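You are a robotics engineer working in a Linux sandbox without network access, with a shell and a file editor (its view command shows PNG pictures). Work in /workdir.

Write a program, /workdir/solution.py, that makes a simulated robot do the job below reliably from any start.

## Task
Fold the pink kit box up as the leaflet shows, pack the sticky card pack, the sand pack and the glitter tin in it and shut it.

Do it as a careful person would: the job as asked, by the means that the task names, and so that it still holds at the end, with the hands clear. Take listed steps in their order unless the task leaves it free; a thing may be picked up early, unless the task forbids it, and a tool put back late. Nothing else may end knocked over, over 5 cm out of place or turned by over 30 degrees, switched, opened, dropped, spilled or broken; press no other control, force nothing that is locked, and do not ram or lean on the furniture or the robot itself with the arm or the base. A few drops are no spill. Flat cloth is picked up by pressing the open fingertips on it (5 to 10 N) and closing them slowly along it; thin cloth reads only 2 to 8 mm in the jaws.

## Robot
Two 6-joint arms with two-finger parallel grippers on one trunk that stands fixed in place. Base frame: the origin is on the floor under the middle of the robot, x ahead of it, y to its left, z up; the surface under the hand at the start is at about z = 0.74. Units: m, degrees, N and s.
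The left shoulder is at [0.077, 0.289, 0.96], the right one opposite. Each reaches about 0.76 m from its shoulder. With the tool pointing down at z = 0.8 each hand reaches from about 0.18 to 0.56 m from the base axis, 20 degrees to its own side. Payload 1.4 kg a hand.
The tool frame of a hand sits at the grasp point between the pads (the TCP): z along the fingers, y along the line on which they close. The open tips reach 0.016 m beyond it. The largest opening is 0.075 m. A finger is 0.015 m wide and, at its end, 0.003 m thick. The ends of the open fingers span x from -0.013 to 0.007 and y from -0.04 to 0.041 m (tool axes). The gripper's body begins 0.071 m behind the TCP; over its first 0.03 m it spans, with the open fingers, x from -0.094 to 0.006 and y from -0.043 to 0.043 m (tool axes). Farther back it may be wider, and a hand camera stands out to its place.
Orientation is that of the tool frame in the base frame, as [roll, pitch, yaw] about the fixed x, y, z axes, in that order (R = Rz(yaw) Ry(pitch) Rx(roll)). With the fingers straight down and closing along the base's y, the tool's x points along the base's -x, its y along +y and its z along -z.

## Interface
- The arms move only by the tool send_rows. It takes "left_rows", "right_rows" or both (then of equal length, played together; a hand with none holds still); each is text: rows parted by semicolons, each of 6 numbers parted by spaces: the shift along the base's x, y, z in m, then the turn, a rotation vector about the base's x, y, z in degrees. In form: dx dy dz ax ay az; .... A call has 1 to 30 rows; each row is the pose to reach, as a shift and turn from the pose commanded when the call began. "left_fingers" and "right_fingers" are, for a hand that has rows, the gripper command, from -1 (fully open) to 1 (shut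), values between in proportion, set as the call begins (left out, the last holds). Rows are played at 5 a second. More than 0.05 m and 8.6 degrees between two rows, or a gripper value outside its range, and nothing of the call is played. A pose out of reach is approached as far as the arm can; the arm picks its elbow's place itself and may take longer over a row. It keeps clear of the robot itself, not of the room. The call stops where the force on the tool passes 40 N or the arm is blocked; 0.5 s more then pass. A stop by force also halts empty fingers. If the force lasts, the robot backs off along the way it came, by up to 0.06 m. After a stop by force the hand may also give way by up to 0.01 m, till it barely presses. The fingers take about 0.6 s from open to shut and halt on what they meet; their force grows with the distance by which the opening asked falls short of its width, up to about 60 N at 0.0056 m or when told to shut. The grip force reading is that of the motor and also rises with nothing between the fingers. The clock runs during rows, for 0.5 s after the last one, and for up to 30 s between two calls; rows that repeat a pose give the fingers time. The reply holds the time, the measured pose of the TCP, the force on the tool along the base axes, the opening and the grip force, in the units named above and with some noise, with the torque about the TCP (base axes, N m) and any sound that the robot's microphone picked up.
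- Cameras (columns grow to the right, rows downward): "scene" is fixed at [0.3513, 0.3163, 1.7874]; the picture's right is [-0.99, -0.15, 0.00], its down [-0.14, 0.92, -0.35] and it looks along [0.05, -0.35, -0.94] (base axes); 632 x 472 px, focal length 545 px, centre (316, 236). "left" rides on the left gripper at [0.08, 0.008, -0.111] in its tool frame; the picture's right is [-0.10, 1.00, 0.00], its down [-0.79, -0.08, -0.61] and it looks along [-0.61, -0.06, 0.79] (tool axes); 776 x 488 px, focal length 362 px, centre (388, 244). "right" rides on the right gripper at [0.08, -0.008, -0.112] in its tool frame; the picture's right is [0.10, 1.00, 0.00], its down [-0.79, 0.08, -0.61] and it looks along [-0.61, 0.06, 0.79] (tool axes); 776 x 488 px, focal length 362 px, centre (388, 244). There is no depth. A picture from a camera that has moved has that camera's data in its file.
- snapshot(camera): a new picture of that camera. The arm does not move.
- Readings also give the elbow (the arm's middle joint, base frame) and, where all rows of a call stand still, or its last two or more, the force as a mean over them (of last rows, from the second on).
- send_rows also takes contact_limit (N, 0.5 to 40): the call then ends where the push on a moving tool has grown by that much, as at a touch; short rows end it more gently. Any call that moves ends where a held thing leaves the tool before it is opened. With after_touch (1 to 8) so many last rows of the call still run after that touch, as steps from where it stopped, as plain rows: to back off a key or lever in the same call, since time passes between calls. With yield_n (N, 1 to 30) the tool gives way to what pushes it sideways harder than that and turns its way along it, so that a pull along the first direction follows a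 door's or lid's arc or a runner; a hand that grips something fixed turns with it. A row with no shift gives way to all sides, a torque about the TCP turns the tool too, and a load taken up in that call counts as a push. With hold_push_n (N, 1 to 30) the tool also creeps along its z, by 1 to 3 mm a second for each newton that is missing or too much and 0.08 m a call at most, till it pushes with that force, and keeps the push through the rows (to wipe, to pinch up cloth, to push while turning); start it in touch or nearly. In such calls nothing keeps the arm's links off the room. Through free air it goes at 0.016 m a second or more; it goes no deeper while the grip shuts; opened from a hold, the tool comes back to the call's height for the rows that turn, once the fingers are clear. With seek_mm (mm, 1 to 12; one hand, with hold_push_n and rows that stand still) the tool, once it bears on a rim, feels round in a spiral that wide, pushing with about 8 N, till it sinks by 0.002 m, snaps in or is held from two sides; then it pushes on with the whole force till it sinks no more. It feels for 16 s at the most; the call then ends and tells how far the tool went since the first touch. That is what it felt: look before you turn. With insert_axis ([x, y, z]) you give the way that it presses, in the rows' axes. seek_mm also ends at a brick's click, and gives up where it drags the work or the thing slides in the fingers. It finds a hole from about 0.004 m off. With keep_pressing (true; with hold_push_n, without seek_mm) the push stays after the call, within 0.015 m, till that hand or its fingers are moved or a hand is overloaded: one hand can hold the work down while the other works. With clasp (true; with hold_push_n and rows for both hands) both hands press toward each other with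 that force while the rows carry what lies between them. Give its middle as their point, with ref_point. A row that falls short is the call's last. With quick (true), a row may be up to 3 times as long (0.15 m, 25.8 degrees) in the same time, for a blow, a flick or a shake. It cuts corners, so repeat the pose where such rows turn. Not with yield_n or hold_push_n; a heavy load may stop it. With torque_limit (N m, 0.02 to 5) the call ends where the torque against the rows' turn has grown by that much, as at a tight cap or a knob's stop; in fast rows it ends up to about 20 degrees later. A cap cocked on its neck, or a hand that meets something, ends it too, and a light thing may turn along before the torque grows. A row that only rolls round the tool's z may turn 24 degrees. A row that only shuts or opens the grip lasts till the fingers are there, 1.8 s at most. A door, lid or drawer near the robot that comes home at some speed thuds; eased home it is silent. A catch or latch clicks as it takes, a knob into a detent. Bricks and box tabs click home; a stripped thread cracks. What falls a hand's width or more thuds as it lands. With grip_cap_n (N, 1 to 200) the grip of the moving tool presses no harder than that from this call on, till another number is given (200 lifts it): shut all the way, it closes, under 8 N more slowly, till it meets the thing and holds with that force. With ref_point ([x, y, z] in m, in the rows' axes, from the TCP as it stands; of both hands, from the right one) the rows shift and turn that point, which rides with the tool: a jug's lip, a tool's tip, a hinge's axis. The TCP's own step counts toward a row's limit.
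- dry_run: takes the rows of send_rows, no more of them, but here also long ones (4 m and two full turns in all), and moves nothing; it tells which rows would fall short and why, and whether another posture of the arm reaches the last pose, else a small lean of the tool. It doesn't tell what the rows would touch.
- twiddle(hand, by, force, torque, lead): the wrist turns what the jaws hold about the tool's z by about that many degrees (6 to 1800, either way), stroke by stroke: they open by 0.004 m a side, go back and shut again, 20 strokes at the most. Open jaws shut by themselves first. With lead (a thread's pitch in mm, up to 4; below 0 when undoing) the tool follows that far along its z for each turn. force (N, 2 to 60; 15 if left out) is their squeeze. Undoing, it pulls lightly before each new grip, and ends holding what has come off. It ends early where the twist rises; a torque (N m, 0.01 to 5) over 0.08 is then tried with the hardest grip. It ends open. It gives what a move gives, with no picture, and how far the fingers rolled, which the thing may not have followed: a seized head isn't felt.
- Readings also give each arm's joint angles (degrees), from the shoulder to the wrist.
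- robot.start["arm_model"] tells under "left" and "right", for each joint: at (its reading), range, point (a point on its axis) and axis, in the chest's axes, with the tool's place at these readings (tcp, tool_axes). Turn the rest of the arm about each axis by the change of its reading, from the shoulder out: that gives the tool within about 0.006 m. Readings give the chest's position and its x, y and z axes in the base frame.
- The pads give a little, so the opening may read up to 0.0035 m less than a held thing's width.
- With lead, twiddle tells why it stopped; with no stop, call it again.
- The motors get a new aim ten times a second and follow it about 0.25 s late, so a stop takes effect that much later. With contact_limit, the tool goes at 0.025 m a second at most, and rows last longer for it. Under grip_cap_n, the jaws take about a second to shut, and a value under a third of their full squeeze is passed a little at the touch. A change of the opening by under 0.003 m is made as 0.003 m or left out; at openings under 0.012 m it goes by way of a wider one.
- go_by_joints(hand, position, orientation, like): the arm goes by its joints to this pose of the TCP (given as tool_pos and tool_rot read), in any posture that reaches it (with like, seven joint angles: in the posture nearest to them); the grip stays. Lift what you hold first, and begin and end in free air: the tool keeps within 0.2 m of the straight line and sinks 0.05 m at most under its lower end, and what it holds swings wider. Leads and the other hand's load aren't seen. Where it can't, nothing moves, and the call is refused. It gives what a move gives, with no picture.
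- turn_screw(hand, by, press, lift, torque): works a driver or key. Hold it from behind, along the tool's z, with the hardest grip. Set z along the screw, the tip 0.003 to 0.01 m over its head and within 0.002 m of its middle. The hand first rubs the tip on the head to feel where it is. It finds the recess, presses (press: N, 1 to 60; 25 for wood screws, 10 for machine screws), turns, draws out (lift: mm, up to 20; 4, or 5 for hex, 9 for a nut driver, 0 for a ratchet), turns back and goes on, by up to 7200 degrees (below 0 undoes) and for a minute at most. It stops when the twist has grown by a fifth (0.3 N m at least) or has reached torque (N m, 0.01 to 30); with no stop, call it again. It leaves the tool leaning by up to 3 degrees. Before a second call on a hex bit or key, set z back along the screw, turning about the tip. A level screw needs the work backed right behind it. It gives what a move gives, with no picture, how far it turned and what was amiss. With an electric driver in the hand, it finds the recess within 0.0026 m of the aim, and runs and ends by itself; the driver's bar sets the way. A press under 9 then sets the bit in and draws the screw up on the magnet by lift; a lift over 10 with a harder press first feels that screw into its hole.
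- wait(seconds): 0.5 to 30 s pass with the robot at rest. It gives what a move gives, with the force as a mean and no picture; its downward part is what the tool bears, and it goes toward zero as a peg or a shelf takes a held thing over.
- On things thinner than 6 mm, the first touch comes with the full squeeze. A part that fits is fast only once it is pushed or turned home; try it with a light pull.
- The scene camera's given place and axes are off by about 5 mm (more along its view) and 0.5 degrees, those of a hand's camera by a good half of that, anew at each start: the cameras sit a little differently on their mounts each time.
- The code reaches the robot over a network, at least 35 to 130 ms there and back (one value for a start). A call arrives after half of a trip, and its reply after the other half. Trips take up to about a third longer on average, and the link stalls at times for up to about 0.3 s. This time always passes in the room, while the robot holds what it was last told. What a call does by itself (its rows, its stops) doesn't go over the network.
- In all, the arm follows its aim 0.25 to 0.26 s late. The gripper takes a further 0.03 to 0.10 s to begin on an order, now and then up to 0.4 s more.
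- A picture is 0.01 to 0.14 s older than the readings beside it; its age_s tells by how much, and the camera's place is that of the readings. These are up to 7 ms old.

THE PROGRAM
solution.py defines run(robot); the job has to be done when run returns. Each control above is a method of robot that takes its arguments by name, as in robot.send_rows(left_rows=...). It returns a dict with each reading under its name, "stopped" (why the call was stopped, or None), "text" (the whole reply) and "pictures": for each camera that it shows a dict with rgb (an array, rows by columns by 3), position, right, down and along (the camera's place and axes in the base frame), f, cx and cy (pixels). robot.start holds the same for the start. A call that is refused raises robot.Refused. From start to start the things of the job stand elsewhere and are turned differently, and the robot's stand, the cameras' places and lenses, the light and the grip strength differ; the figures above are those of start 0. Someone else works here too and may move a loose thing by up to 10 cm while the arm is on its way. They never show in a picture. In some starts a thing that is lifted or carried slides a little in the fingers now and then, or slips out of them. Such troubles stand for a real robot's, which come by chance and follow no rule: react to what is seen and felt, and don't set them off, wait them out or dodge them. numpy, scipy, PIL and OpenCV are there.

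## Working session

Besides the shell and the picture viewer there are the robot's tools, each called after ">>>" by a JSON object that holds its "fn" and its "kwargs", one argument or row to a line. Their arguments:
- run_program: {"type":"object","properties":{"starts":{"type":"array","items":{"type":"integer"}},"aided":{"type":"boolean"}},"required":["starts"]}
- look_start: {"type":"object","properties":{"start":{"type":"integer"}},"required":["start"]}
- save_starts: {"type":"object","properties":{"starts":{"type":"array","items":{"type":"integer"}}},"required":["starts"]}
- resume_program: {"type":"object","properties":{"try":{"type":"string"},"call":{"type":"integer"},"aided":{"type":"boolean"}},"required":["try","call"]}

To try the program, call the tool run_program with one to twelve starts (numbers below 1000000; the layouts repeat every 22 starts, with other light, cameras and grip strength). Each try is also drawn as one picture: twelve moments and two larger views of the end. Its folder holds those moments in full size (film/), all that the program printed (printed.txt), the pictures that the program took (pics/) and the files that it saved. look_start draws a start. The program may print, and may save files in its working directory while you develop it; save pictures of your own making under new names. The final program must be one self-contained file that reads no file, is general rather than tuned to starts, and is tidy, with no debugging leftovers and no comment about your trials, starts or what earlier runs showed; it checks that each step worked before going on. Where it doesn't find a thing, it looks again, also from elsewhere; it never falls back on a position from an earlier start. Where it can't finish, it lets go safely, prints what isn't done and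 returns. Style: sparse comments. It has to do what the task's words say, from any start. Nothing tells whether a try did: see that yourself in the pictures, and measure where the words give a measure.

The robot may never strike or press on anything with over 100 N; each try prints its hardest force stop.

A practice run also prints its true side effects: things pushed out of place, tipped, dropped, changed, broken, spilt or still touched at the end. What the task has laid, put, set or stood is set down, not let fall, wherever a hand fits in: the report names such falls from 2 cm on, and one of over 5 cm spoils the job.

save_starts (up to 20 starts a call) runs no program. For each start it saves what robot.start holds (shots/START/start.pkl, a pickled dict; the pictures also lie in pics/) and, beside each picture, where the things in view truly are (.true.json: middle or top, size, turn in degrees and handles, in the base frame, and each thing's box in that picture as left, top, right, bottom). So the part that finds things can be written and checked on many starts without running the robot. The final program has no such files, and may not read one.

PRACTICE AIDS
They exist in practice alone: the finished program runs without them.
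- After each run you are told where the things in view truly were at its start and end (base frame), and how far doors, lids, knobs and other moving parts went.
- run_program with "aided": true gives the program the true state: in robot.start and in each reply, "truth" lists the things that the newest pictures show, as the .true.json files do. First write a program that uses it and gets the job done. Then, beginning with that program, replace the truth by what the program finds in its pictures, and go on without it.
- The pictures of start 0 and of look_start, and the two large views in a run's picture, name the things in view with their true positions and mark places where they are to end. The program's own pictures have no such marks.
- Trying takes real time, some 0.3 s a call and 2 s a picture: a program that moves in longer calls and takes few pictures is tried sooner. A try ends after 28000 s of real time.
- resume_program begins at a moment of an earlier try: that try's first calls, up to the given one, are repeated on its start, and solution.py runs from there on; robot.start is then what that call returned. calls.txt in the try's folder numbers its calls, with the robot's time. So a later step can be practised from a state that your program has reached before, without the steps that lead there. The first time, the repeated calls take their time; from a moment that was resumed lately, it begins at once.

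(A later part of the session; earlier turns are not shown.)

```bash
cd /workdir && ls && wc -l src/*.py && cat r.sh && cat o.sh && cat dev.py && cat build.py
```

```text
__pycache__
blank.py
build.py
core.py
dev.py
dev_old.py
dev_v2.py
feas.py
film.py
kin.py
kit.py
mock.py
model.py
o.sh
old
pics
poses.py
r.sh
runs
shots
solution.py
src
start0
steps.py
tmp
tools_m.py
vis.py
  454 src/a_arm.py
  145 src/b_box.py
  258 src/c_eye.py
  151 src/d_poses.py
  128 src/e_sight.py
  201 src/f_bench.py
  425 src/g_fold.py
  242 src/h_pack.py
 2004 total
#!/bin/bash
# r.sh run call [stop] [verbose] : write the dev stub
cd /workdir; python3 build.py
if [ "$1" = "-" ]; then R=None; else R="('$1',$2)"; fi
cat > solution.py <<X
import sys
sys.path.insert(0,'/workdir')
import dev
dev.S.verbose=${4:-False}
def run(robot): dev.main(robot,resume=$R,stop='${3:-none}')
X
#!/bin/bash
# o.sh run-prefix [from-pattern] [width]
R=$(ls -d /workdir/runs/${1}* | tail -1); echo $R; sed -n "/${2:-.}/,\$p" $R/out.txt | cut -c1-${3:-220}; grep -A30 Traceback $R/printed.txt | tail -6
import sys,pickle,time,traceback,os,importlib
sys.path.insert(0,'/workdir')
import kit
from kit import *
np.set_printoptions(precision=1,suppress=True,linewidth=250)
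class S: tries=[];verbose=False;fails=0;most=2;n=0;truth={};shown={};job=None;off=np.zeros(3);out=None;t=0;pics=[];finds=0;stop=None;last=None
def log(*a): print(*a,file=S.out,flush=True)
def short(n): return ''.join(w[0] for w in n.split())
def I(v): return '['+' '.join('%d'%round(x) for x in v)+']'
def caller():
    return '>'.join('%s:%d'%(f.name,f.lineno) if k==0 else f.name for k,f in enumerate([f for f in traceback.extract_stack()[::-1] if f.filename.endswith('kit.py') and f.name not in('play','move','follow','together','heard','attempt','work','run','wait')][:2]))
def changes():
    s=''
    for n,t in S.truth.items():
        if 'now' in t: v=np.array([t['now']]);tol=2
        elif n=='pink kit box' or n in ITEMS: v=np.r_[np.array(t['centre'])*1000,t['yaw'],t['tilt']];tol=2.5
        else: continue
        if n not in S.shown or abs(wrap(v-S.shown[n])).max()>=tol:
            if n in S.shown or len(v)>1 or abs(v[0])>2: s+=' %s=%s'%(short(n) if n!='pink kit box' else 'BOX','%d'%round(v[0]) if len(v)==1 else I(v))
            S.shown[n]=v
    return s
class Tap:
    def __init__(s,r): s.r=r;s.Refused=r.Refused;s.start=r.start
    def __getattr__(s,name):
        def call(**kw):
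            r=getattr(s.r,name)(**kw);S.n+=1
            if r.get('truth'):
                S.fresh={t['name'].replace('pink kit box ',''):t for t in r['truth']};S.truth.update(S.fresh)
            if name=='snapshot': S.pic=r['pictures'][kw['camera']];return r
            S.t=r['time'];S.last=(name,[h for h in SIDE if h+'_rows' in kw],r);return r
        return call
def heard(self,reply,f=Link.heard):
    f(self,reply);name,hands,r=S.last;j=S.job;who=caller();ch=changes();s=''
    for a in j.arms:
        if a.hand in hands and j.box:
            s+=' %s e%s F%s g%.1f'%(a.hand[0].upper(),I(j.box.R.T@(a.where()-a.aim.p)*1000),I(j.box.R.T@a.force()),a.gap())
            if norm(a.where()-a.aim.p)>.012: s+=' q%s miss%s'%(I(a.joints()),a.joints()-a.wanted)
    if hands and (d:=apart(j.left.body(),j.right.body()))<.004: s+=' APART %.0f'%(d*1000)
    x=(' STOP '+r['stopped'].replace('; the commanded pose is now the measured one','').replace('stopped in ','')[:80] if r.get('stopped') else '')+(' HEARD %s'%r['heard'] if r.get('heard') else '')+''.join(' SHORT '+l for l in r['text'].split('\n') if 'short by' in l)
    big=any(a.hand in hands and j.box and (norm(a.where()-a.aim.p)>.008 and not who.startswith('go:') or norm(a.force()-a.aim.force)>17) for a in j.arms)
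    if ch or x or big or S.verbose and not who.startswith(('go:','settle')): log('#%d'%S.n,who+s+ch+x)
Link.heard=heard
def view(self,arm=None,f=Sight.view):
    v=f(self,arm);v.n=S.n;v.robot=np.vstack([a.body() for a in self.arms]);v.meta={k:x for k,x in S.pic.items() if k!='rgb'};return v
Sight.view=view
def pack_view(v): return dict(n=v.n,cam=v.arm.hand if v.arm else 'scene',given=v.given,robot=v.robot,balance=v.balance,meta=v.meta,q=v.q)
def err(box):
    t=S.truth.get('pink kit box')
    if not t: return ''
    return 'err%s %.0f'%(I(box.R.T@(box.centre-t['centre']-S.off)*[1000,1000,0])[:-3]+']',wrap(box.yaw()-t['yaw']))+''.join(' %s%+.0f'%(short(n),box.angles[n]-t['now']) for n,t in S.fresh.items() if n in box.angles and 'now' in t and abs(box.angles[n]-t['now'])>4)
def find(self,guess,views,otherwise,fast,moved,f=Sight.find):
    t0=time.time();pv=[pack_view(v) for v in views];box=f(guess,views,otherwise,fast,moved);changed=set().union(*otherwise)
    pickle.dump(dict(guess=guess,views=pv,otherwise=list(otherwise),fast=set(fast),moved=moved,truth=dict(S.truth),fresh=list(getattr(S,'fresh',[])),off=S.off,box=box),open('find_%d.pkl'%S.n,'wb'))
    if box is None: log('#%d LOOK FAILED'%S.n,caller());return box
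    log('#%d look'%S.n,''.join(p['cam'][0] for p in pv),'%.2f'%share(box,views),'moved%s %.1f'%(I(guess.local(box.centre)[:2]),wrap(box.yaw()-guess.yaw())),err(box),*['%s=%.0f'%(short(n),box.angles[n]) for n in changed if not S.truth],'%.1fs'%(time.time()-t0) if time.time()-t0>2 else '',changes());return box
Sight.find=find
def learn(self,v,f=Sight.learn):
    pv=pack_view(v);g=self.camera(v.arm,v.q,self.state);b=self.blank(self.state);ok=f(self,v)
    pickle.dump(dict(guess=b,views=[pv],truth=dict(S.truth)),open('learn_%d.pkl'%S.n,'wb'))
    log('#%d learn'%S.n,pv['cam'],ok,'%.2f'%share(b,[v]),(v.position-g[0])*1000,turn_of(v.axes@g[1].T),changes());return ok
Sight.learn=learn
def spot(self,name,v,centre,reach,f=Job.spot):
    ok=f(self,name,v,centre,reach);t=S.truth.get(name)
    pickle.dump(dict(name=name,views=[pack_view(v)],centre=centre,reach=reach,box=self.box,truth=dict(S.truth),off=S.off),open('spot_%d.pkl'%S.n,'wb'))
    log('#%d spot'%S.n,short(name),v.arm and v.arm.hand,*([I(np.array(self.items[name])*[1000,1000,1,1000])]+(['err',I((np.array(self.items[name][:2])-t['centre'][:2]-S.off[:2])*1000),'%.0f'%(wrap(2*(self.items[name][2]-t['yaw']))/2)] if t else []) if ok else ['NONE']),changes());return ok
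Job.spot=spot
class Halt(Exception): pass
def save(j):
    j.link.wait(.5);r=j.link.robot;j.link.robot=None;j.__dict__.pop("steps",0)
    pickle.dump((j,{k:getattr(S,k) for k in('n','truth','off','shown')}),open('state_%d.pkl'%S.n,'wb'));j.link.robot=r
def attempt(self,step):
    save(self);log('=== #%d %s  t=%.0f real=%.0f'%(S.n,step.__name__,S.t,time.time()-S.t0),I([*self.box.centre[:2]*1000,self.box.yaw()]))
    if step.__name__==S.stop or S.fails>=S.most or S.tries.count(step.__name__)>=dict(fold_ears=6,fold_sides=6,clear_table=5,pack=5,fold_wings=4).get(step.__name__,2): raise Halt
    S.tries.append(step.__name__)
    def logged():
        try: step()
        except Failed as e:
            log('!!! FAILED',e,'>'.join('%s:%d'%(f.name,f.lineno) for f in traceback.extract_tb(e.__traceback__)[1:]));S.fails+=1;raise
    S.attempt(self,logged)
S.attempt=Job.attempt;Job.attempt=attempt
def main(robot,resume=None,stop=None,then=None):
    S.out=open('out.txt','w');S.t0=time.time();S.stop=stop;tap=Tap(robot)
    try:
        if resume:
            import glob
            j,d=pickle.load(open(glob.glob('/workdir/runs/%s*/state_%d.pkl'%resume)[0],'rb'));j.link.robot=tap;S.job=j
            for k,v in d.items(): setattr(S,k,v)
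            m=re.search(r'=== #%d (\w+)'%resume[1],open(glob.glob('/workdir/runs/%s*/out.txt'%resume[0])[0]).read())
            if m: Job.steps=lambda s,f=Job.steps:f(s)[[x[1].__name__ for x in f(s)].index(m.group(1)):]
            j.link.last=robot.start;j.__dict__.setdefault('otherwise',[]);j.__dict__.setdefault('fast',set());j.link.arms=j.arms
        else:
            j=S.job=Job(tap);j.survey();t=S.truth.get('pink kit box')
            if t: S.off=(j.box.centre-t['centre'])*[1,1,0];log('gauge',S.off*1000,j.box.yaw()-t['yaw'])
            for a in j.arms: log(a.hand,a.error[:14],a.error[20:])
        log('LEFT',then(j) if then else j.work())
    except Halt: log('halted')
    except Exception: log(traceback.format_exc())
    log('END t=%.0f real=%.0f calls=%d'%(S.t,time.time()-S.t0,S.n),' '.join('%s=%.0f'%(short(n),t['now']) for n,t in S.truth.items() if 'now' in t))
def front(tag=''):
    t=S.truth;a=S.job.left
    log('   ',tag,*['%s=%.1f'%(short(n),t[n]['now']) for n in('front wall','wall top','inner wall','left front ear','right front ear')],'grip %.0f'%S.job.link.last['left_gripper_force'])
import glob,sys
def text(): return ''.join(open(f).read() for f in sorted(glob.glob('/workdir/src/[a-z]_*.py')))
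if __name__=='__main__':
    open('/workdir/kit.py','w').write(text())
    if 'final' in sys.argv: open('/workdir/solution.py','w').write(text())
```

```bash
cd /workdir && cat src/a_arm.py src/b_box.py
```

```text
"""Folds the kit box, packs it and shuts it."""
import re
from collections import namedtuple
from contextlib import suppress
from functools import cache
from heapq import heappop, heappush
from itertools import count, groupby, permutations, product, takewhile

import cv2
import numpy as np
from scipy.spatial.distance import cdist
from scipy.spatial.transform import Rotation

TABLE = 0.74
X, Y, UP = np.eye(3)
ZERO = np.zeros(3)
DOWN = np.diag([-1., 1, -1])
TIP = np.array([.0015, 0, .014])
SIDE = {'left': 1, 'right': -1}
LIMITS = np.array([[-148, 173], [-88, 118], [16, 175], [-88, 88], [2, 178], [-118, 118.]])
STIFFNESS = np.array([4.4, 7.1, 4.4, .39, .33, .18])
FRICTION = np.array([.08, .24, .14, .45, .55, .62])
FLEX = np.array([.01, .028, .01, .44, .43, .1])
FLANGE = np.array([[0, 0, 1.], [0, 1, 0], [-1, 0, 0]])
# An arm's errors: joint offsets, base shift, base tilt, link lengths, sag, camera shift, camera turn.
ERROR_MEAN = np.r_[0, .65, -.1, 0, 0, 0, 0, 0, -3.3, 0, -1, -1.7, -1.4, -.5, 0, .28, .05, .44, .43, 0, np.zeros(6)]
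ERROR_SD = np.r_[1, .5, .5, 2, 2, 2.5, 10, 6, 3, .15, .2, .8, .8, .6, .01, .1, .1, .15, .15, .05, [1.9] * 3, [.25] * 3]


class Failed(Exception):
    pass


class Slipped(Failed):
    pass


def sin(a):
    return np.sin(np.radians(a))


def cos(a):
    return np.cos(np.radians(a))


def atan2(y, x):
    return np.degrees(np.arctan2(y, x))


def wrap(a):
    return (a + 180) % 360 - 180


def norm(v):
    return np.sqrt(np.sum(np.square(v), -1))


def unit(v):
    return np.asarray(v, float) / (norm(v)[..., None] + 1e-12)


def dot(a, b):
    return np.sum(a * b, -1)


def turn(v):
    return cv2.Rodrigues(np.radians(np.asarray(v, float)))[0]


def turn_of(R):
    return np.degrees(Rotation.from_matrix(R).as_rotvec())


def rot_x(a):
    return turn([a, 0, 0])


def rot_y(a):
    return turn([0, a, 0])


def rot_z(a):
    return turn([0, 0, a])


def frame(z, x):
    """Tool axes with the fingers along z and the camera's side towards x."""
    z = unit(z)
    x = unit(x - np.dot(x, z) * z)
    return np.array([x, np.cross(z, x), z]).T


def pad(sign, gap):
    """The tip of one finger, in the tool's axes."""
    return TIP + Y * np.sign(sign) * gap / 2000


def arm_base(hand):
    return np.array([.06, .3 * SIDE[hand], .96])


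def chain(hand, q, link=ZERO):
    """The joints' points and axes, and the tool's pose."""
    s, base = SIDE[hand], arm_base(hand)
    R0 = rot_z(-s * q[0])
    shoulder = base + R0[:, 0] * .02
    R1 = R0 @ rot_y(q[1])
    elbow = shoulder + R1[:, 2] * (.264 + link[0])
    R2 = R1 @ rot_y(q[2] - 90)
    fore = elbow + R2 @ [.245 + link[1], 0, .06 + .24 * link[1]]
    R3 = R2 @ rot_y(q[3])
    wrist = fore + R3[:, 0] * (.074 + link[2])
    R4 = R3 @ rot_z(s * (q[4] - 90))
    R5 = R4 @ rot_x(-s * q[5])
    points = np.array([base, shoulder, elbow, fore, wrist, wrist])
    axes = np.array([-s * UP, R0[:, 1], R0[:, 1], R0[:, 1], s * R3[:, 2], -s * R4[:, 0]])
    return points, axes, wrist + R5 @ [.1663, 0, -.044], R5 @ FLANGE


def inverse(hand, p, R):
    s = SIDE[hand]
    w = p - .1663 * R[:, 2] - .044 * R[:, 0] - arm_base(hand)
    yaw = atan2(w[1], w[0])
    z = rot_z(-yaw) @ R[:, 2]
    pitch, swing = atan2(-z[2], z[0]), atan2(z[1], np.hypot(z[0], z[2]))
    M = (rot_z(yaw) @ rot_y(pitch) @ rot_z(swing)).T @ R @ FLANGE.T
    r, u = np.hypot(w[0], w[1]) - .02 - .074 * cos(pitch), w[2] + .074 * sin(pitch)
    upper, fore = .264, np.hypot(.245, .06)
    c = (r * r + u * u - upper ** 2 - fore ** 2) / (2 * upper * fore)
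    if abs(c) > 1:
        return None
    bend = np.degrees(np.arccos(c))
    shoulder = atan2(r, u) - atan2(fore * sin(bend), upper + fore * c)
    elbow = bend + atan2(.06, .245)
    return np.array([-s * yaw, shoulder, elbow, pitch - shoulder - elbow + 90, 90 + s * swing,
                     -s * atan2(M[2, 1], M[1, 1])])


def within_limits(q):
    return q is not None and np.all(q > LIMITS[:, 0]) and np.all(q < LIMITS[:, 1])


def levers(hand, q, point):
    """The joints' torques for each newton at a point of the tool."""
    points, axes, p, R = chain(hand, q)
    return np.cross(axes, p + R @ point - points)


def gravity(hand, q):
    P, A, p, R = chain(hand, q)
    masses = [(1.47, (P[1] + P[2]) / 2), (.98, (P[2] + P[3]) / 2),
              (.47, P[3] + (P[4] - P[3]) * .676 + SIDE[hand] * A[4] * .03),
              (.4, P[4] + R[:, 2] * .01), (.7, p - R @ [.035, 0, .09])]
    torque = np.zeros(6)
    for j, (mass, centre) in enumerate(masses, 2):
        d = centre - P[:j]
        torque[:j] -= 9.81 * mass * (A[:j, 0] * d[:, 1] - A[:j, 1] * d[:, 0])
    return torque / [1, 10, 5, 1, 1, 1]


def true_pose(hand, q, error):
    p, R = chain(hand, q + error[:6] + error[14:20] * gravity(hand, q), error[11:14] / 1000)[2:]
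    tilt = turn([error[9], error[10], 0])
    return arm_base(hand) + tilt @ (p - arm_base(hand)) + error[6:9] / 1000, tilt @ R


def camera_mount(hand, error):
    s = SIDE[hand]
    axes = frame([-.6088, -.0596 * s, .791], np.array([-.0974 * s, .9952, 0]))
    return np.array([.0803, .0078 * s, -.1119]) + error[20:23] / 1000, turn(error[23:26]) @ axes


def camera_pose(hand, q, error):
    (p, R), (at, axes) = true_pose(hand, q, error), camera_mount(hand, error)
    return p + R @ at, R @ axes


def hand_balls():
    """Balls that fill a hand: x, y, z, radius, and the finger that each moves with."""
    balls = []
    for z, r in ((12.5, 3.5), (6, 3.5), (-1, 4), (-9, 4.5), (-19, 6), (-32, 8), (-46, 11), (-60, 12)):
        edge = np.interp(z, [-71, -55, 9, 15], [-80, -60, -13, -5])
        for x in np.linspace(edge + r, 7 - r, 2 + int((7 - edge - 2 * r) / (1.7 * r))):
            balls += [(x, s * (r - 2 * (r < 5)), z, r, s) for s in (1, -1)]
    balls += [(x, y, -86, 18, 0) for x in np.linspace(-79, -9, 4) for y in np.linspace(-30, 30, 4)]
    balls += [(-44, 0, z, 35, 0) for z in (-115, -150, -190)]
    balls += [(20, 0, -128, 10, 0), (38, 0, -128, 10, 0), (56, 0, -126, 10, 0), (86, 0, -119, 28, 0)]
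    return np.array(balls) / [1000, 1000, 1000, 1000, 1]


HAND = hand_balls()
FINGERS = int(np.sum(HAND[:, 4] != 0))
RADII = np.r_[HAND[:, 3], [.04] * 7, [.048] * 6]


def body(hand, q, p, R, gap):
    """The middles of the balls that fill the hand and the arm."""
    joints = chain(hand, q)[0]
    t = np.linspace(0, 1, 6)[:, None]
    return np.vstack([p + (HAND[:, :3] + np.outer(HAND[:, 4], Y) * gap / 2000) @ R.T, joints[4],
                      joints[3] + (joints[2] - joints[3]) * t, joints[2] + (joints[1] - joints[2]) * t])


def apart(one, other):
    return np.min(cdist(one, other) - RADII[:, None] - RADII)


def room(points):
    """How far the hand and the forearm keep from the robot's stand, its trunk and the leaflet's end of the table."""
    x, y, z = points[:-6].T
    stand = np.maximum(x - .172, z - .92)
    trunk = np.maximum(x - .14, abs(y) - .16)
    return np.min(np.min([stand, trunk, .69 - x + .6 * (z - TABLE)], 0) - RADII[:-6])


class Aim:
    """A pose for a point of the tool, and the force and torque that it is to exert there."""

    def __init__(self, p, R, force=ZERO, point=TIP, torque=ZERO):
        self.p, self.R, self.point = np.array(p, float), R, np.array(point, float)
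        self.force, self.torque = np.array(force, float), np.array(torque, float)

    def tcp(self):
        return self.p - self.R @ self.point

    def moved(self, shift=ZERO, force=ZERO):
        return Aim(self.p + shift, self.R, force, self.point)

    def lifted(self, mm):
        return self.moved(UP * mm / 1000)

    def back(self, mm):
        return self.moved(-self.R[:, 2] * mm / 1000)

    def pressing(self, newtons):
        return self.moved(force=-UP * newtons)

    def towards(self, end, rows):
        p, v = self.tcp() + self.R @ end.point, turn_of(end.R @ self.R.T)
        return [Aim(p + (end.p - p) * t, turn(v * t) @ self.R, self.force + (end.force - self.force) * t, end.point,
                    self.torque + (end.torque - self.torque) * t) for t in np.arange(1, rows + 1) / rows]


class Arm:
    """Works in true poses, and leads the soft joints by their friction and their load."""

    def __init__(self, link, hand):
        self.link, self.hand = link, hand
        self.error = ERROR_MEAN.copy()
        self.command = self.reading()
        self.forget()

    def forget(self):
        self.wanted, self.lead = self.joints(), np.zeros(6)
        self.aim = Aim(*true_pose(self.hand, self.wanted, self.error), point=ZERO)

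    def reading(self):
        last = self.link.last
        return (np.array(last[self.hand + '_tool_pos'], float),
                Rotation.from_euler('xyz', last[self.hand + '_tool_rot'], degrees=True).as_matrix())

    def joints(self):
        coarse = np.delete(self.link.last[self.hand + '_joint angles'], 2)
        fine = inverse(self.hand, *self.reading())
        return fine if fine is not None and abs(fine - coarse).max() < 1 else coarse

    def gap(self):
        return self.link.last[self.hand + '_finger_gap'] * 1000

    def force(self):
        """The force that the tool exerts, from how far the joints trail their command."""
        q, commanded = self.joints(), inverse(self.hand, *self.command)
        if commanded is None:
            return ZERO
        A = levers(self.hand, q, self.aim.point) / (STIFFNESS * FRICTION)[:, None]
        return np.linalg.lstsq(A, (commanded - q - self.lead) / FRICTION, rcond=None)[0]

    def flexed(self, touching=False):
        q = self.joints()
        if touching or norm(self.aim.force) > 1:
            return q - FLEX * (levers(self.hand, q, self.aim.point) @ self.force())
        return q

    def where(self):
        p, R = true_pose(self.hand, self.flexed(True), self.error)
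        return p + R @ self.aim.point

    def take_aim(self, aim):
        """Goes on from this aim, where the tool already is."""
        self.aim, self.wanted = aim, self.solve(aim)

    def body(self, q=None, gap=None):
        q = self.flexed() if q is None else q
        return body(self.hand, q, *true_pose(self.hand, q, self.error), self.gap() if gap is None else gap)

    def joints_for(self, aim, rounds=3):
        p, R = aim.tcp(), aim.R
        for _ in range(rounds):
            q = inverse(self.hand, p, R)
            if q is None:
                return None
            at, axes = true_pose(self.hand, q, self.error)
            p, R = p + aim.tcp() - at, aim.R @ axes.T @ R
        return inverse(self.hand, p, R)

    def solve(self, aim):
        q = self.joints_for(aim, 2)
        if not within_limits(q):
            self.forget()
            raise Failed('a pose is out of the %s hand\'s reach' % self.hand)
        return q

    def posed(self, aim, gap=30):
        q = self.joints_for(aim, 1)
        return (None, None) if q is None else (q, body(self.hand, q, aim.tcp(), aim.R, gap))

    def ease(self, aims, gap=30, beside=None, least=-5):
        """How well the poses keep from the joints' limits, the room and the other arm; under 0 they fail."""
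        worst = 99
        for aim in aims:
            q, points = self.posed(aim, gap)
            if q is None:
                return -99
            worst = min(worst, np.min(q - LIMITS[:, 0]) - 2, np.min(LIMITS[:, 1] - q) - 2, q[2] - 22,
                        500 * room(points), 1000 * np.min((points[:, 2] - RADII)[FINGERS:] - TABLE),
                        99 if beside is None else 500 * apart(points, beside) - 5)
            if worst < least:
                break
        return worst

    def loaded(self, q, aim):
        torque = levers(self.hand, q, aim.point) @ aim.force + chain(self.hand, q)[1] @ aim.torque
        return chain(self.hand, q + self.lead + torque * (1 / STIFFNESS + FLEX))[2:]

    def rows_to(self, end, step):
        start = self.aim
        rows = max(norm(end.p - start.tcp() - start.R @ end.point) / step, norm(end.tcp() - start.tcp()) / .04,
                   norm(turn_of(end.R @ start.R.T)) / 6.5, abs(self.solve(end) - self.wanted).max() / 7,
                   norm(end.force - start.force) / 5)
        return max(1, int(np.ceil(rows - 1e-3)))

    def plan(self, end, rows):
        poses = []
        for self.aim in self.aim.towards(end, rows):
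            q = self.solve(self.aim)
            self.lead = np.clip(self.lead + 2 * (q - self.wanted), -FRICTION, FRICTION)
            self.wanted = q
            poses.append(self.loaded(q, self.aim))
        return poses

    def move(self, *aims, step=.04, grip=None, **options):
        poses = [pose for aim in aims for pose in self.plan(aim, self.rows_to(aim, step))]
        self.link.play({self: poses}, {self: grip}, **options)

    def settle(self):
        bias = np.zeros(6)
        for _ in range(2):
            miss = self.wanted - self.joints()
            if norm(np.radians(miss) @ levers(self.hand, self.wanted, self.aim.point)) < .0007:
                break
            off = abs(miss) > .3 * FRICTION
            same = off & (self.lead * miss > .9 * FRICTION * abs(miss))
            bias += np.clip(miss, -FRICTION, FRICTION) * same
            self.lead = np.where(off, FRICTION * np.sign(miss), self.lead)
            self.link.play({self: [self.loaded(self.wanted + bias, self.aim)]})

    def grip(self, gap, **options):
        self.link.play({self: [self.command] * 3}, {self: gap}, **options)

    def follow(self, route, aim, grip=None, **options):
        poses = []
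        for q in route:
            start, self.wanted = self.wanted, q
            self.lead = np.clip(2 * (q - start), -FRICTION, FRICTION)
            reach = norm(chain(self.hand, q)[2] - chain(self.hand, start)[2])
            rows = int(max(abs(q - start).max() / 6.5, reach / .04)) + 1
            poses += poses[-1:] + [chain(self.hand, start + (q - start) * t + self.lead)[2:]
                                   for t in np.arange(1, rows + 1) / rows]
        self.aim = aim
        self.link.play({self: poses}, {self: grip}, **options)


class Link:
    """Sends commanded poses to the robot as rows."""

    def __init__(self, robot):
        self.robot, self.last, self.sounds = robot, robot.start, ''
        self.arms = [Arm(self, hand) for hand in SIDE]

    def wait(self, seconds):
        self.heard(self.robot.wait(seconds=seconds))

    def heard(self, reply):
        self.last = reply
        self.sounds += str(reply.get('heard') or '')

    def play(self, paths, grips=None, holding=False, **options):
        """Unless the hand is to be holding something, it goes on where a thing leaves the fingers."""
        paths = {arm: self.divided([arm.command] + path) for arm, path in paths.items()}
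        while any(paths.values()):
            number = min(30, max(map(len, paths.values())))
            call = dict(options)
            for arm, path in paths.items():
                part = (path + (path[-1:] or [arm.command]) * number)[:number]
                p0, R0 = arm.command
                call[arm.hand + '_rows'] = '; '.join(
                    '%.5f %.5f %.5f %.3f %.3f %.3f' % (*(p - p0), *turn_of(R @ R0.T)) for p, R in part)
                if (grips or {}).get(arm) is not None:
                    call[arm.hand + '_fingers'] = float(np.clip(1 - grips[arm] / 37.5, -1, 1))
                arm.command = part[-1]
            self.heard(self.robot.send_rows(**call))
            stopped = self.last['stopped'] or ''
            if not stopped and 'short by' not in self.last['text']:
                paths = {arm: path[number:] for arm, path in paths.items()}
                continue
            # A stop makes the measured pose the commanded one, for both hands.
            row = re.search(r'row (\d+)', stopped)
            if 'left the tool' in stopped and row and not holding:
                paths = {arm: self.divided([arm.reading()] + (paths.get(arm, [])[int(row.group(1)):] or [arm.command]))
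                         for arm in self.arms}
                for arm in self.arms:
                    arm.command = arm.reading()
                continue
            for arm in self.arms if stopped else paths:
                arm.command = arm.reading()
                if not stopped:
                    self.anchor(arm)
                arm.forget()
            raise (Slipped if 'left the tool' in stopped else Failed)(stopped or 'the arm fell short of a pose')

    def anchor(self, arm):
        """Makes the commanded pose known again."""
        p, R = arm.reading()
        self.heard(self.robot.go_by_joints(
            hand=arm.hand, position=list(p + UP * .01), orientation=list(self.last[arm.hand + '_tool_rot']),
            like=list(self.last[arm.hand + '_joint angles'])))
        arm.command = p + UP * .01, R

    @staticmethod
    def divided(poses):
        out = []
        for (p0, R0), (p1, R1) in zip(poses, poses[1:]):
            v = turn_of(R1 @ R0.T)
            rows = int(max(norm(p1 - p0) / .048, norm(v) / 8.3)) + 1
            out += [(p0 + (p1 - p0) * k / rows, turn(v * k / rows) @ R0) for k in range(1, rows + 1)]
        return out

    def together(self, one, other, pairs, step=.04, grip=None):
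        paths = {one: [], other: []}
        for a, b in pairs:
            rows = max(one.rows_to(a, step), other.rows_to(b, step))
            paths[one] += one.plan(a, rows)
            paths[other] += other.plan(b, rows)
        self.play(paths, {one: grip})


# The blank, in mm: x across, y from the front wall to the lid, z from the middle of the card.
CARD = 2.4
NAME, END = {-1: 'left ', 1: 'right '}, {-1: 'front ', 1: 'back '}


def mirrored(half):
    return half + [(-x, y) for x, y in half[::-1]]


def blank():
    """For each panel: its parent, a point on its crease, the way that it extends, and its outline."""
    panels = {
        'base': (None, (0, 0), (0, 1), mirrored([(76.5, -69), (76.5, 69)])),
        'front wall': ('base', (0, -69), (0, -1), mirrored([(77.5, -114), (77.5, -69)])),
        'wall top': ('front wall', (0, -114), (0, -1), mirrored([(73.5, -121), (73.5, -114)])),
        'inner wall': ('wall top', (0, -121), (0, -1),
                       mirrored([(22, -163.4), (25, -166.4), (57, -166.4), (60, -163.4), (70.6, -163.4), (73.5, -121)])),
        'back wall': ('base', (0, 69), (0, 1), mirrored([(76.5, 69), (76.5, 114)])),
        'lid': ('back wall', (0, 114), (0, 1), mirrored([(72.2, 114), (72.2, 242)])),
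        'lid flap': ('lid', (0, 242), (0, 1), mirrored([(66.8, 242), (55.4, 277.8)]))}
    for s, name in NAME.items():
        for panel, parent, crease, way, outline in (
                ('side', 'base', (76.5, 0), (1, 0), [(76.5, -66), (121.1, -66), (121.1, 66), (76.5, 66)]),
                ('front ear', name + 'side', (100, -66), (0, -1),
                 [(79.5, -66), (79.5, -124.1), (109.2, -124.1), (119.3, -103.8), (119.3, -66)]),
                ('back ear', name + 'side', (100, 66), (0, 1),
                 [(119.3, 66), (119.3, 97.8), (109.2, 117.6), (79.5, 117.6), (79.5, 66)]),
                ('lid wing', 'lid', (72.2, 178), (1, 0),
                 [(72.2, 119), (78, 120.6), (85.8, 125.3), (93.8, 134.1), (101.7, 146.2), (108.7, 160.3),
                  (108.7, 220.3), (72.2, 234.5)])):
            panels[name + panel] = (parent, (s * crease[0], crease[1]), (s * way[0], way[1]),
                                    [(s * x, y) for x, y in outline[::s]])
    return {name: (parent, np.r_[crease, 0.], np.r_[way, 0.], np.c_[outline, np.zeros(len(outline))])
            for name, (parent, crease, way, outline) in panels.items()}


PANELS = blank()
INDEX = {name: k for k, name in enumerate(PANELS)}
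CREASES = list(PANELS)[1:]


def lineage(panel):
    return [] if panel is None else lineage(PANELS[panel][0]) + [panel]


def bounds():
    """Each panel's convex hull, as lines."""
    lines = np.tile([0, 0, -1e3], (len(PANELS), 10, 1))
    for k, (_, _, _, outline) in enumerate(PANELS.values()):
        corners = cv2.convexHull(outline[:, :2].astype('f4'))[:, 0]
        out = unit((np.roll(corners, -1, 0) - corners)[:, ::-1] * [1, -1])
        lines[k, :len(out)] = np.c_[out, -dot(out, corners)]
    return lines


def rim_points():
    """Points along the panels' rims: the panel, the point, the way out, and whether the card is cut there."""
    rows = []
    for name, (_, _, _, outline) in PANELS.items():
        creases = [panel[1:3] for other, panel in PANELS.items() if panel[0] and name in (other, panel[0])]
        for a, b in zip(outline, np.roll(outline, -1, 0)):
            number = int((norm(b - a) - 2) / 5)
            for p in a + (b - a) * (np.arange(number)[:, None] + .5) / max(number, 1):
                cut = all(abs(dot(p - crease, way)) > .1 for crease, way in creases)
                rows.append((INDEX[name], p / 1000, np.cross(unit(b - a), UP), cut))
    return [np.array(column) for column in zip(*rows)]


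BOUNDS = bounds()
RIM_PANEL, RIM_POINT, RIM_OUT, RIM_CUT = rim_points()
MOVES = np.array([[crease in lineage(panel) for crease in CREASES] for panel in PANELS])


class Box:
    """The pose of the box and the angles of its creases."""

    def __init__(self, centre, R, angles=None):
        self.centre, self.R = np.array(centre, float), R
        self.angles = dict(dict.fromkeys(CREASES, 0.), **(angles or {}))

    @staticmethod
    def lying(x, y, yaw, angles=None):
        return Box([x, y, TABLE + CARD / 2000], rot_z(yaw), angles)

    def yaw(self):
        return atan2(self.R[1, 0], self.R[0, 0])

    def lie(self):
        return (*self.centre[:2], self.yaw())

    def level(self):
        return Box.lying(*self.lie(), self.angles)

    def bent(self, angles):
        return Box(self.centre, self.R, dict(self.angles, **angles))

    def tipped(self, panel, angle):
        """The box turned up about the crease of a panel that stays where it is."""
        crease, way = PANELS[panel][1:3]
        R = self.R @ turn(np.cross(UP, way) * angle)
        return Box(self.centre + (self.R - R) @ crease / 1000, R, self.angles).bent({panel: self.angles[panel] + angle})

    def folded(self, panel, p, R):
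        crease, way = PANELS[panel][1:3]
        axes = R @ turn(np.array([way[1], -way[0], 0]) * self.angles[panel])
        return p + (R - axes) @ crease / 1000, axes

    def place(self, panel):
        return (self.centre, self.R) if panel == 'base' else self.folded(panel, *self.place(PANELS[panel][0]))

    def places(self):
        places = {'base': (self.centre, self.R)}
        for panel in CREASES:
            places[panel] = self.folded(panel, *places[PANELS[panel][0]])
        return [np.array(column) for column in zip(*places.values())]

    def at(self, point, panel='base'):
        p, R = self.place(panel)
        return p + np.asarray(point, float) @ R.T / 1000

    def local(self, p):
        return (p - self.centre) @ self.R * 1000

    def outlines(self):
        return [p + panel[3] @ R.T / 1000 for p, R, panel in zip(*self.places(), PANELS.values())]

    def aim(self, point, axes, panel='base', force=ZERO, tip=TIP):
        return Aim(self.at(point, panel), self.place(panel)[1] @ axes, self.R @ np.array(force, float), tip)

    def distance(self, points):
        p, R = self.places()
        local = (points - p[:, None]) @ R * 1000
        beside = np.max(local[..., :2] @ BOUNDS[..., :2].transpose(0, 2, 1) + BOUNDS[:, None, :, 2], -1)
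        return np.min(np.hypot(beside.clip(0), local[..., 2]), 0) / 1000

    def hit(self, origin, rays):
        """How far along each ray it meets each panel."""
        p, R = self.places()
        start, way = (origin - p)[:, None] @ R, rays @ R
        t = -start[..., 2] / (way[..., 2] + 1e-12)
        at = (start + t[..., None] * way)[..., :2] * 1000
        inside = np.max(at @ BOUNDS[..., :2].transpose(0, 2, 1) + BOUNDS[:, None, :, 2], -1) < 0
        return np.where(inside & (t > 0), t, np.inf)
```

```bash
cd /workdir && cat src/d_poses.py src/f_bench.py
```

```text
def astride(box, panel, angle, camera, lean, along=0, out=22, force=ZERO):
    """The fingers on both faces of a panel; the camera is on that side along its crease, and leans to it."""
    _, crease, way, _ = PANELS[panel]
    line = abs(np.cross(UP, way))
    axes = frame(-way * cos(lean) - line * camera * sin(lean), line * camera)
    return box.bent({panel: angle}).aim(crease + way * out + line * along, axes, panel, force)


def over_side(s, camera, lean, tilt):
    """Tool axes that point down and, by the tilt, inwards over a side of the blank."""
    return frame(-(s * X * sin(tilt) + UP * cos(tilt)) * cos(lean) - Y * camera * sin(lean), Y * camera)


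def on_edge(box, s, camera, lean, point, tilt=8, force=ZERO):
    """The outer finger's lowest corner at a point."""
    axes = over_side(s, camera, lean, tilt)
    return box.aim(point, axes, force=force, tip=pad(axes[0, 1] * s, 75) + X * lean / 6000)


def swung(s, angle, radius):
    """A point of the blank when that side is lifted about the other side's crease."""
    return np.array([s * (radius * cos(angle) - 76.5), 0, radius * sin(angle)])


def lever_poses(box, s, camera, lean):
    side = NAME[s] + 'side'
    return [on_edge(box, s, camera, lean, swung(s, 0, 205)), on_edge(box, s, camera, lean, swung(s, 26, 197), 4),
            on_edge(box, s, camera, lean, swung(s, 1, 218), 40),
            astride(box.tipped(NAME[-s] + 'side', 33), side, 12, camera, lean), astride(box, side, 88, camera, lean)]


def leaning(hand, at, tilt, azimuth, roll):
    """Tool axes that lean from the vertical, with the azimuth and the roll reckoned from the way the arm points."""
    outwards = atan2(*(at - arm_base(hand))[1::-1])
    way = rot_z(outwards + azimuth) @ X
    return frame(way * sin(tilt) - UP * cos(tilt), rot_z(outwards + roll) @ -X)


def watching(hand, target, distance, axes):
    """The pose that shows the target in the part of the hand's picture that the fingers leave free."""
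    at, camera = camera_mount(hand, ERROR_MEAN)
    return Aim(target - axes @ (camera @ unit([0, -.3, 1]) * distance + at), axes, point=ZERO)


def from_front(tilt):
    return frame([0, sin(tilt), -cos(tilt)], X)


def from_behind(tilt, skew=0):
    return rot_z(-skew) @ frame([0, -sin(tilt), -cos(tilt)], X)


def on_ear(box, s, end, angle, off=5):
    """The shut fingers against the outer face of an ear."""
    ear = NAME[s] + END[end] + 'ear'
    at = box.bent({ear: angle}).at((s * 97.5, end * 106, -off), ear)
    return Aim(at, box.R @ frame([0, -end * sin(42), -cos(42)], end * Y))


def behind(box, angles, panel, y, axes, push, ahead=3):
    """The shut fingers against the outer face of a panel, with the box bent to these angles."""
    bent = box.bent(angles)
    return Aim(bent.at((0, y, -1.2), panel), box.R @ axes, bent.place(panel)[1][:, 2] * push,
               pad(axes[2, 1], 2 * ahead))


def behind_front(box, angle):
    return behind(box, {'front wall': angle, 'wall top': 0, 'inner wall': 0}, 'front wall', -147, from_front(57),
                  min(4, angle / 6))


def behind_lid(box, wall, lid, reach, push=2):
    tilt = np.interp(wall + lid, [100, 165], [55, 25])
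    return behind(box, {'back wall': wall, 'lid': lid}, 'lid', 114 + reach, from_behind(tilt, tilt * 25 / 55), push,
                  np.interp(wall + lid, [110, 150], [3, -1]))


def rolling(box, angle):
    """One finger rolls the inner wall over by this angle while the other backs the front wall; also the gap."""
    top = min(.6 * angle, 90)
    bent = box.bent({'front wall': 90, 'wall top': top, 'inner wall': angle - top})
    at = box.local(bent.at((0, -147, -1.2), 'inner wall'))
    tilt = np.clip(atan2(max(at[2] - 26, 0), at[1] + 70.2), 0, 57)
    gap = min((at[1] + 70.2) / cos(tilt) if angle > 60 else 99, angle * .75)
    inner = 300 / (33 if angle < 130 else 26)
    outer = max(0, (300 - inner * (26 + 7 * cos(angle - top) + 45 * cos(angle))) / 26)
    axes = from_front(tilt)
    return box.aim(at, axes, force=[0, inner * cos(angle) + .7 * outer, -inner * sin(angle)],
                   tip=pad(axes[1, 1] + axes[2, 1], gap + np.interp(angle, [20, 60], [6, 0]))), gap


def backing_front(box, off):
    """The lower finger of the open hand behind the front wall, and the upper one over the inner wall."""
    return box.aim((0, -70.2 - off, 25 - off / 5), from_front(45), tip=pad(-from_front(45)[2, 1], 62))


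def on_wing(box, s, angle):
    return astride(box, NAME[s] + 'lid wing', angle, 1, 68, 26, 24)


def on_flap(box, wall, angle):
    return astride(box.bent({'back wall': wall}), 'lid flap', angle, 1, 15, 0, 19)


def finger_end(y):
    return np.array([1, y, 16]) / 1000


def on_rim(box, up=0, y=-65, force=ZERO):
    return box.aim((0, y, 47 + up), from_front(45), force=force, tip=finger_end(-5))


def spanning(box, wall, lid, push=0):
    """The upper finger of the open hand pushes the lid, so that the lower one comes to lie behind the back wall."""
    angle = wall + lid
    at = box.bent({'back wall': wall, 'lid': lid}).at((0, 114 + np.interp(angle, [130, 155], [62, 61]), -1.2), 'lid')
    return box.aim(box.local(at), from_behind(min(187 - angle, 56), np.interp(angle, [100, 140], [20, 0])),
                   force=push * np.array([0, -sin(angle), cos(angle) - .25]), tip=finger_end(34.5))


def backing(box, y=64.2, force=ZERO):
    return box.aim((0, y, 34), from_behind(45), force=force, tip=finger_end(-33))


def tucking(box, wall, angle, beyond, off=0, push=0):
    """The lower finger stands beyond the flap's crease by so much, while the upper one lies on the lid."""
    tilt = max(33, 281 - 1.6 * angle)
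    aim = box.bent({'back wall': wall, 'lid': angle - wall}).aim(
        (0, 242 + beyond, 21.7 - off), frame([0, -sin(tilt), cos(tilt)], X), 'lid', tip=finger_end(21))
    return aim.moved(force=push * unit(box.at((0, 70, 40)) - aim.p) - 2 * UP * (push > 0))


class Grip(namedtuple('Grip', 'arm s camera lean along', defaults=[0])):
    """A way for a hand to hold the box: by a side, or by the front wall where s is 0."""

    def pose(self, box, angle=88):
        if self.s:
            return astride(box, NAME[self.s] + 'side', angle, self.camera, self.lean, self.along, 23)
        return box.aim((self.along, -65.5, 24), frame([-self.camera * sin(self.lean), 0, -cos(self.lean)], X * self.camera))

    def approach(self, box):
        """The poses above the panel, before it, astride it and with the fingers shut."""
        angle = box.angles[NAME[self.s] + 'side'] if self.s else 88
        aim = self.pose(box, np.clip(angle, 36, 88))
        if angle > 30:
            return [aim.back(35).lifted(25), aim.back(35), aim, aim]
        low = Aim(box.at((self.s * 103.5, self.along, 3)), aim.R, point=pad(-aim.R[2, 1], 26))
        before = low.moved(box.R[:, 0] * self.s * .028)
        return [before.lifted(60), before.lifted(4), low, aim]


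# The part of the table that the box may sweep, and the places for the work on it.
ZONE = np.array([[.15, -.36], [.61, .29]])
MIDDLE = (.415, -.015, 180)
WING_PLACE = {-1: (.48, -.01, 148), 1: (.49, .06, 172)}


def zoned(box, corners):
    """The box shifted by the least into the zone."""
    points = (box.centre + corners @ box.R.T)[:, :2]
    shift = (ZONE[0] - points.min(0)).clip(min=0) + (ZONE[1] - points.max(0)).clip(max=0)
    return Box(box.centre + np.r_[shift, 0], box.R, box.angles)


class Bench:
    """The arms at the table: their ways through free air, their looks and their touches."""

    def __init__(self, robot):
        self.link = Link(robot)
        self.arms = self.left, self.right = self.link.arms
        self.sight = Sight(self.link, self.arms)
        self.box, self.otherwise, self.fast, self.items = None, [], set(), {}
        self.random = np.random.default_rng(0)

    def other(self, arm):
        return self.left if arm is self.right else self.right

    def resting(self, arm):
        axes = frame([.13, -.4 * SIDE[arm.hand], -.9], np.array([-.3, SIDE[arm.hand], 0]))
        return Aim([.33, .3 * SIDE[arm.hand], .95], axes, point=ZERO)

    def aside(self, arm):
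        return Aim([.25, .52 * SIDE[arm.hand], .97], DOWN, point=ZERO)

    def way(self, arm, aim, gap):
        """Joint angles that lead to the aim clear of everything."""
        beside, ends = self.other(arm).body(), [arm.wanted, arm.solve(aim)]

        def clearances(q):
            points = arm.body(q, gap)
            box = np.min(self.box.distance(points) - RADII) if self.box else 1
            return points, np.array([room(points) + .01, np.min(points[:, 2] - RADII) - TABLE - .015,
                                     apart(points, beside) - .015, box])
        tight = [clearances(q) for q in ends]

        @cache
        def clear(a, b):
            number = int(abs(nodes[b] - nodes[a]).max() / 2) + 2
            for t in self.random.permutation(number + 1) / number:
                points, gaps = clearances(nodes[a] + (nodes[b] - nodes[a]) * t)
                need = np.min([least - .002 + .12 * norm(points - at)[:FINGERS].min() for at, least in tight], 0)
                if np.any(gaps < need.clip(max=.014)):
                    return False
            return True
        vias = [self.resting(arm), self.aside(arm)]
        for end in (arm.aim, aim):
            vias += [end.lifted(40), end.lifted(90), end.back(45), end.back(45).lifted(60)]
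            vias += [Aim(np.r_[end.p[:2] * part + arm_base(arm.hand)[:2] * (1 - part), z],
                         leaning(arm.hand, end.p, 25, 0, 0)) for part, z in product((.75, 1), (.9, 1))]
        nodes = ends + [q for q in map(arm.joints_for, vias) if within_limits(q)]
        others = range(2, len(nodes))
        routes = [(0, *middle, 1) for number in range(4) for middle in permutations(others, number)]
        lengths = cdist(nodes, nodes) + 15
        for route in sorted(routes, key=lambda route: lengths[route[:-1], route[1:]].sum()):
            if all(map(clear, route, route[1:])):
                return [nodes[k] for k in route[1:]]
        raise Failed('the %s hand has no free way' % arm.hand)

    def go(self, arm, aim, grip=None):
        arm.follow(self.way(arm, aim, max(arm.gap(), grip or 0)), aim, grip, grip_cap_n=200)

    def rest(self, *arms):
        for arm in arms:
            if norm(arm.aim.tcp() - self.resting(arm).p) > .03:
                self.go(arm, self.resting(arm))
                if np.any(abs(arm.joints() - arm.wanted) > 2 * FRICTION + .5):
                    self.link.anchor(arm)
                    arm.forget()

    def expect(self, angles, *otherwise):
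        """Notes how creases should stand now, and how else they may."""
        self.otherwise += [*otherwise, {crease: self.box.angles[crease] for crease in angles}]
        self.box = self.box.bent(angles)

    def look(self, *arms, moved=4):
        """Finds the box again in these hands' pictures; None stands for the scene camera."""
        views = [self.sight.view(arm) for arm in arms]
        box = self.sight.find(self.box, views, self.otherwise, self.fast, moved)
        if box is None and None not in arms:
            box = self.sight.find(self.box, views + [self.sight.view()], self.otherwise, self.fast, 10)
        if box is None:
            raise Failed('the box isn\'t seen')
        self.box = box

    def inspect(self):
        self.rest(*self.arms)
        self.look(None, *self.arms, moved=8)
        self.otherwise.clear()

    def reach(self, arm, pose, grip=None):
        """Goes to a pose near the box and looks from there; follows the box if it has been moved."""
        for _ in range(3):
            self.go(arm, pose(), grip)
            self.look(arm)
            if norm(pose().p - arm.aim.p) < .02:
                return
        raise Failed('the box doesn\'t stay in its place')

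    def land(self, arm, aim):
        """Lowers the fingers till they bear on what lies about at the aim; gives the aim at that height."""
        arm.move(aim.lifted(6))
        arm.settle()
        arm.move(aim.lifted(-3.5), step=.003)
        for _ in range(5):
            height = arm.where()[2]
            if height - arm.aim.p[2] > .0016:
                return aim.lifted((height - aim.p[2]) * 1000 + .3)
            arm.move(arm.aim.lifted(-2))
        raise Failed('there is nothing under the fingers')

    def pinch(self, arm, least=1, most=5):
        arm.grip(0)
        if not least < arm.gap() < most:
            raise Failed('the %s hand missed its grip' % arm.hand)

    def release(self, arm, gap=26, back=55):
        arm.move(arm.aim.moved())
        arm.grip(gap, grip_cap_n=200)
        arm.move(arm.aim.back(back))

    def let_go(self):
        """Takes both hands off whatever they touch."""
        for arm in self.arms:
            with suppress(Failed):
                arm.forget()
                if self.box and np.min(self.box.distance(arm.body()) - RADII) < .02 or arm.aim.p[2] < TABLE + .06:
                    arm.move(arm.aim)
                    arm.grip(min(75, arm.gap() + 22), grip_cap_n=200)
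                    arm.move(max([arm.aim.back(50), arm.aim.back(30).lifted(35), arm.aim.lifted(50)],
                                 key=lambda aim: arm.ease([aim]) > -3))
        for arm in self.arms:
            with suppress(Failed):
                self.rest(arm)

    def find_blank(self):
        middle = Box.lying(.42, -.03, 0)
        for arm in (None, *self.arms):
            if arm:
                self.go(arm, self.resting(arm))
            view = self.sight.view(arm)
            box = search_box(view, middle, .24, range(0, 360, 5))
            box = fit_box(box, [view], np.r_[8, 8, FIXED[2:5], 4, FIXED[6:]], [np.repeat([5, 1.5 if arm else .3], 3)])[0]
            if share(box, [view]) > .5:
                self.box = box.level()
                self.sight.place_blank(self.box)
                self.sight.learn(view)
                return view
        raise Failed('the blank isn\'t seen')

    def viewpoints(self, arm, number):
        """Poses that show the blank, with joint angles as unlike as can be."""
        options, beside = [], self.other(arm).body()
        for x, y, distance, tilt, azimuth, roll in self.random.uniform(
                [-50, -80, .2, 0, -100, -100], [50, 170, .36, 55, 100, 100], (500, 6)):
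            target = self.box.at((x, y, 0))
            aim = watching(arm.hand, target, distance, leaning(arm.hand, target, tilt, azimuth, roll))
            q, points = arm.posed(aim, 75)
            if (arm.ease([aim], 75, beside) > 8 and np.min(points[:, 2] - RADII) > TABLE + .055
                    and points[len(HAND) - 1, 2] > TABLE + .62 * distance):
                options.append((q, aim))
        chosen = [max(options, key=lambda option: option[1].p[2] - .2 * option[1].R[2, 2])]
        while len(chosen) < number:
            chosen.append(max(options, key=lambda option: min(norm((option[0] - q) * [2, 2, 2, 1, 1, .6]) for q, _ in chosen)))
        return [aim for _, aim in chosen]

    def survey(self):
        for arm in self.arms:
            self.go(arm, self.aside(arm), 75)
        for arm in self.arms:
            self.sight.view(arm)
        self.find_blank()
        for arm in self.arms:
            views, learned = [], 0
            for aim in self.viewpoints(arm, 11):
                with suppress(Failed):
                    self.go(arm, aim)
                    arm.settle()
                    views.append(self.sight.view(arm))
                    if self.sight.learn(views[-1]):
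                        learned += 1
                    else:
                        self.go(arm, self.aside(arm))
                        self.find_blank()
                if learned == 7:
                    break
            if learned < 4:
                raise Failed('the %s hand\'s camera doesn\'t show the blank' % arm.hand)
            self.sight.learn_mount(arm, views)
            self.box = self.sight.blank(self.sight.state)
            self.go(arm, self.aside(arm))
```

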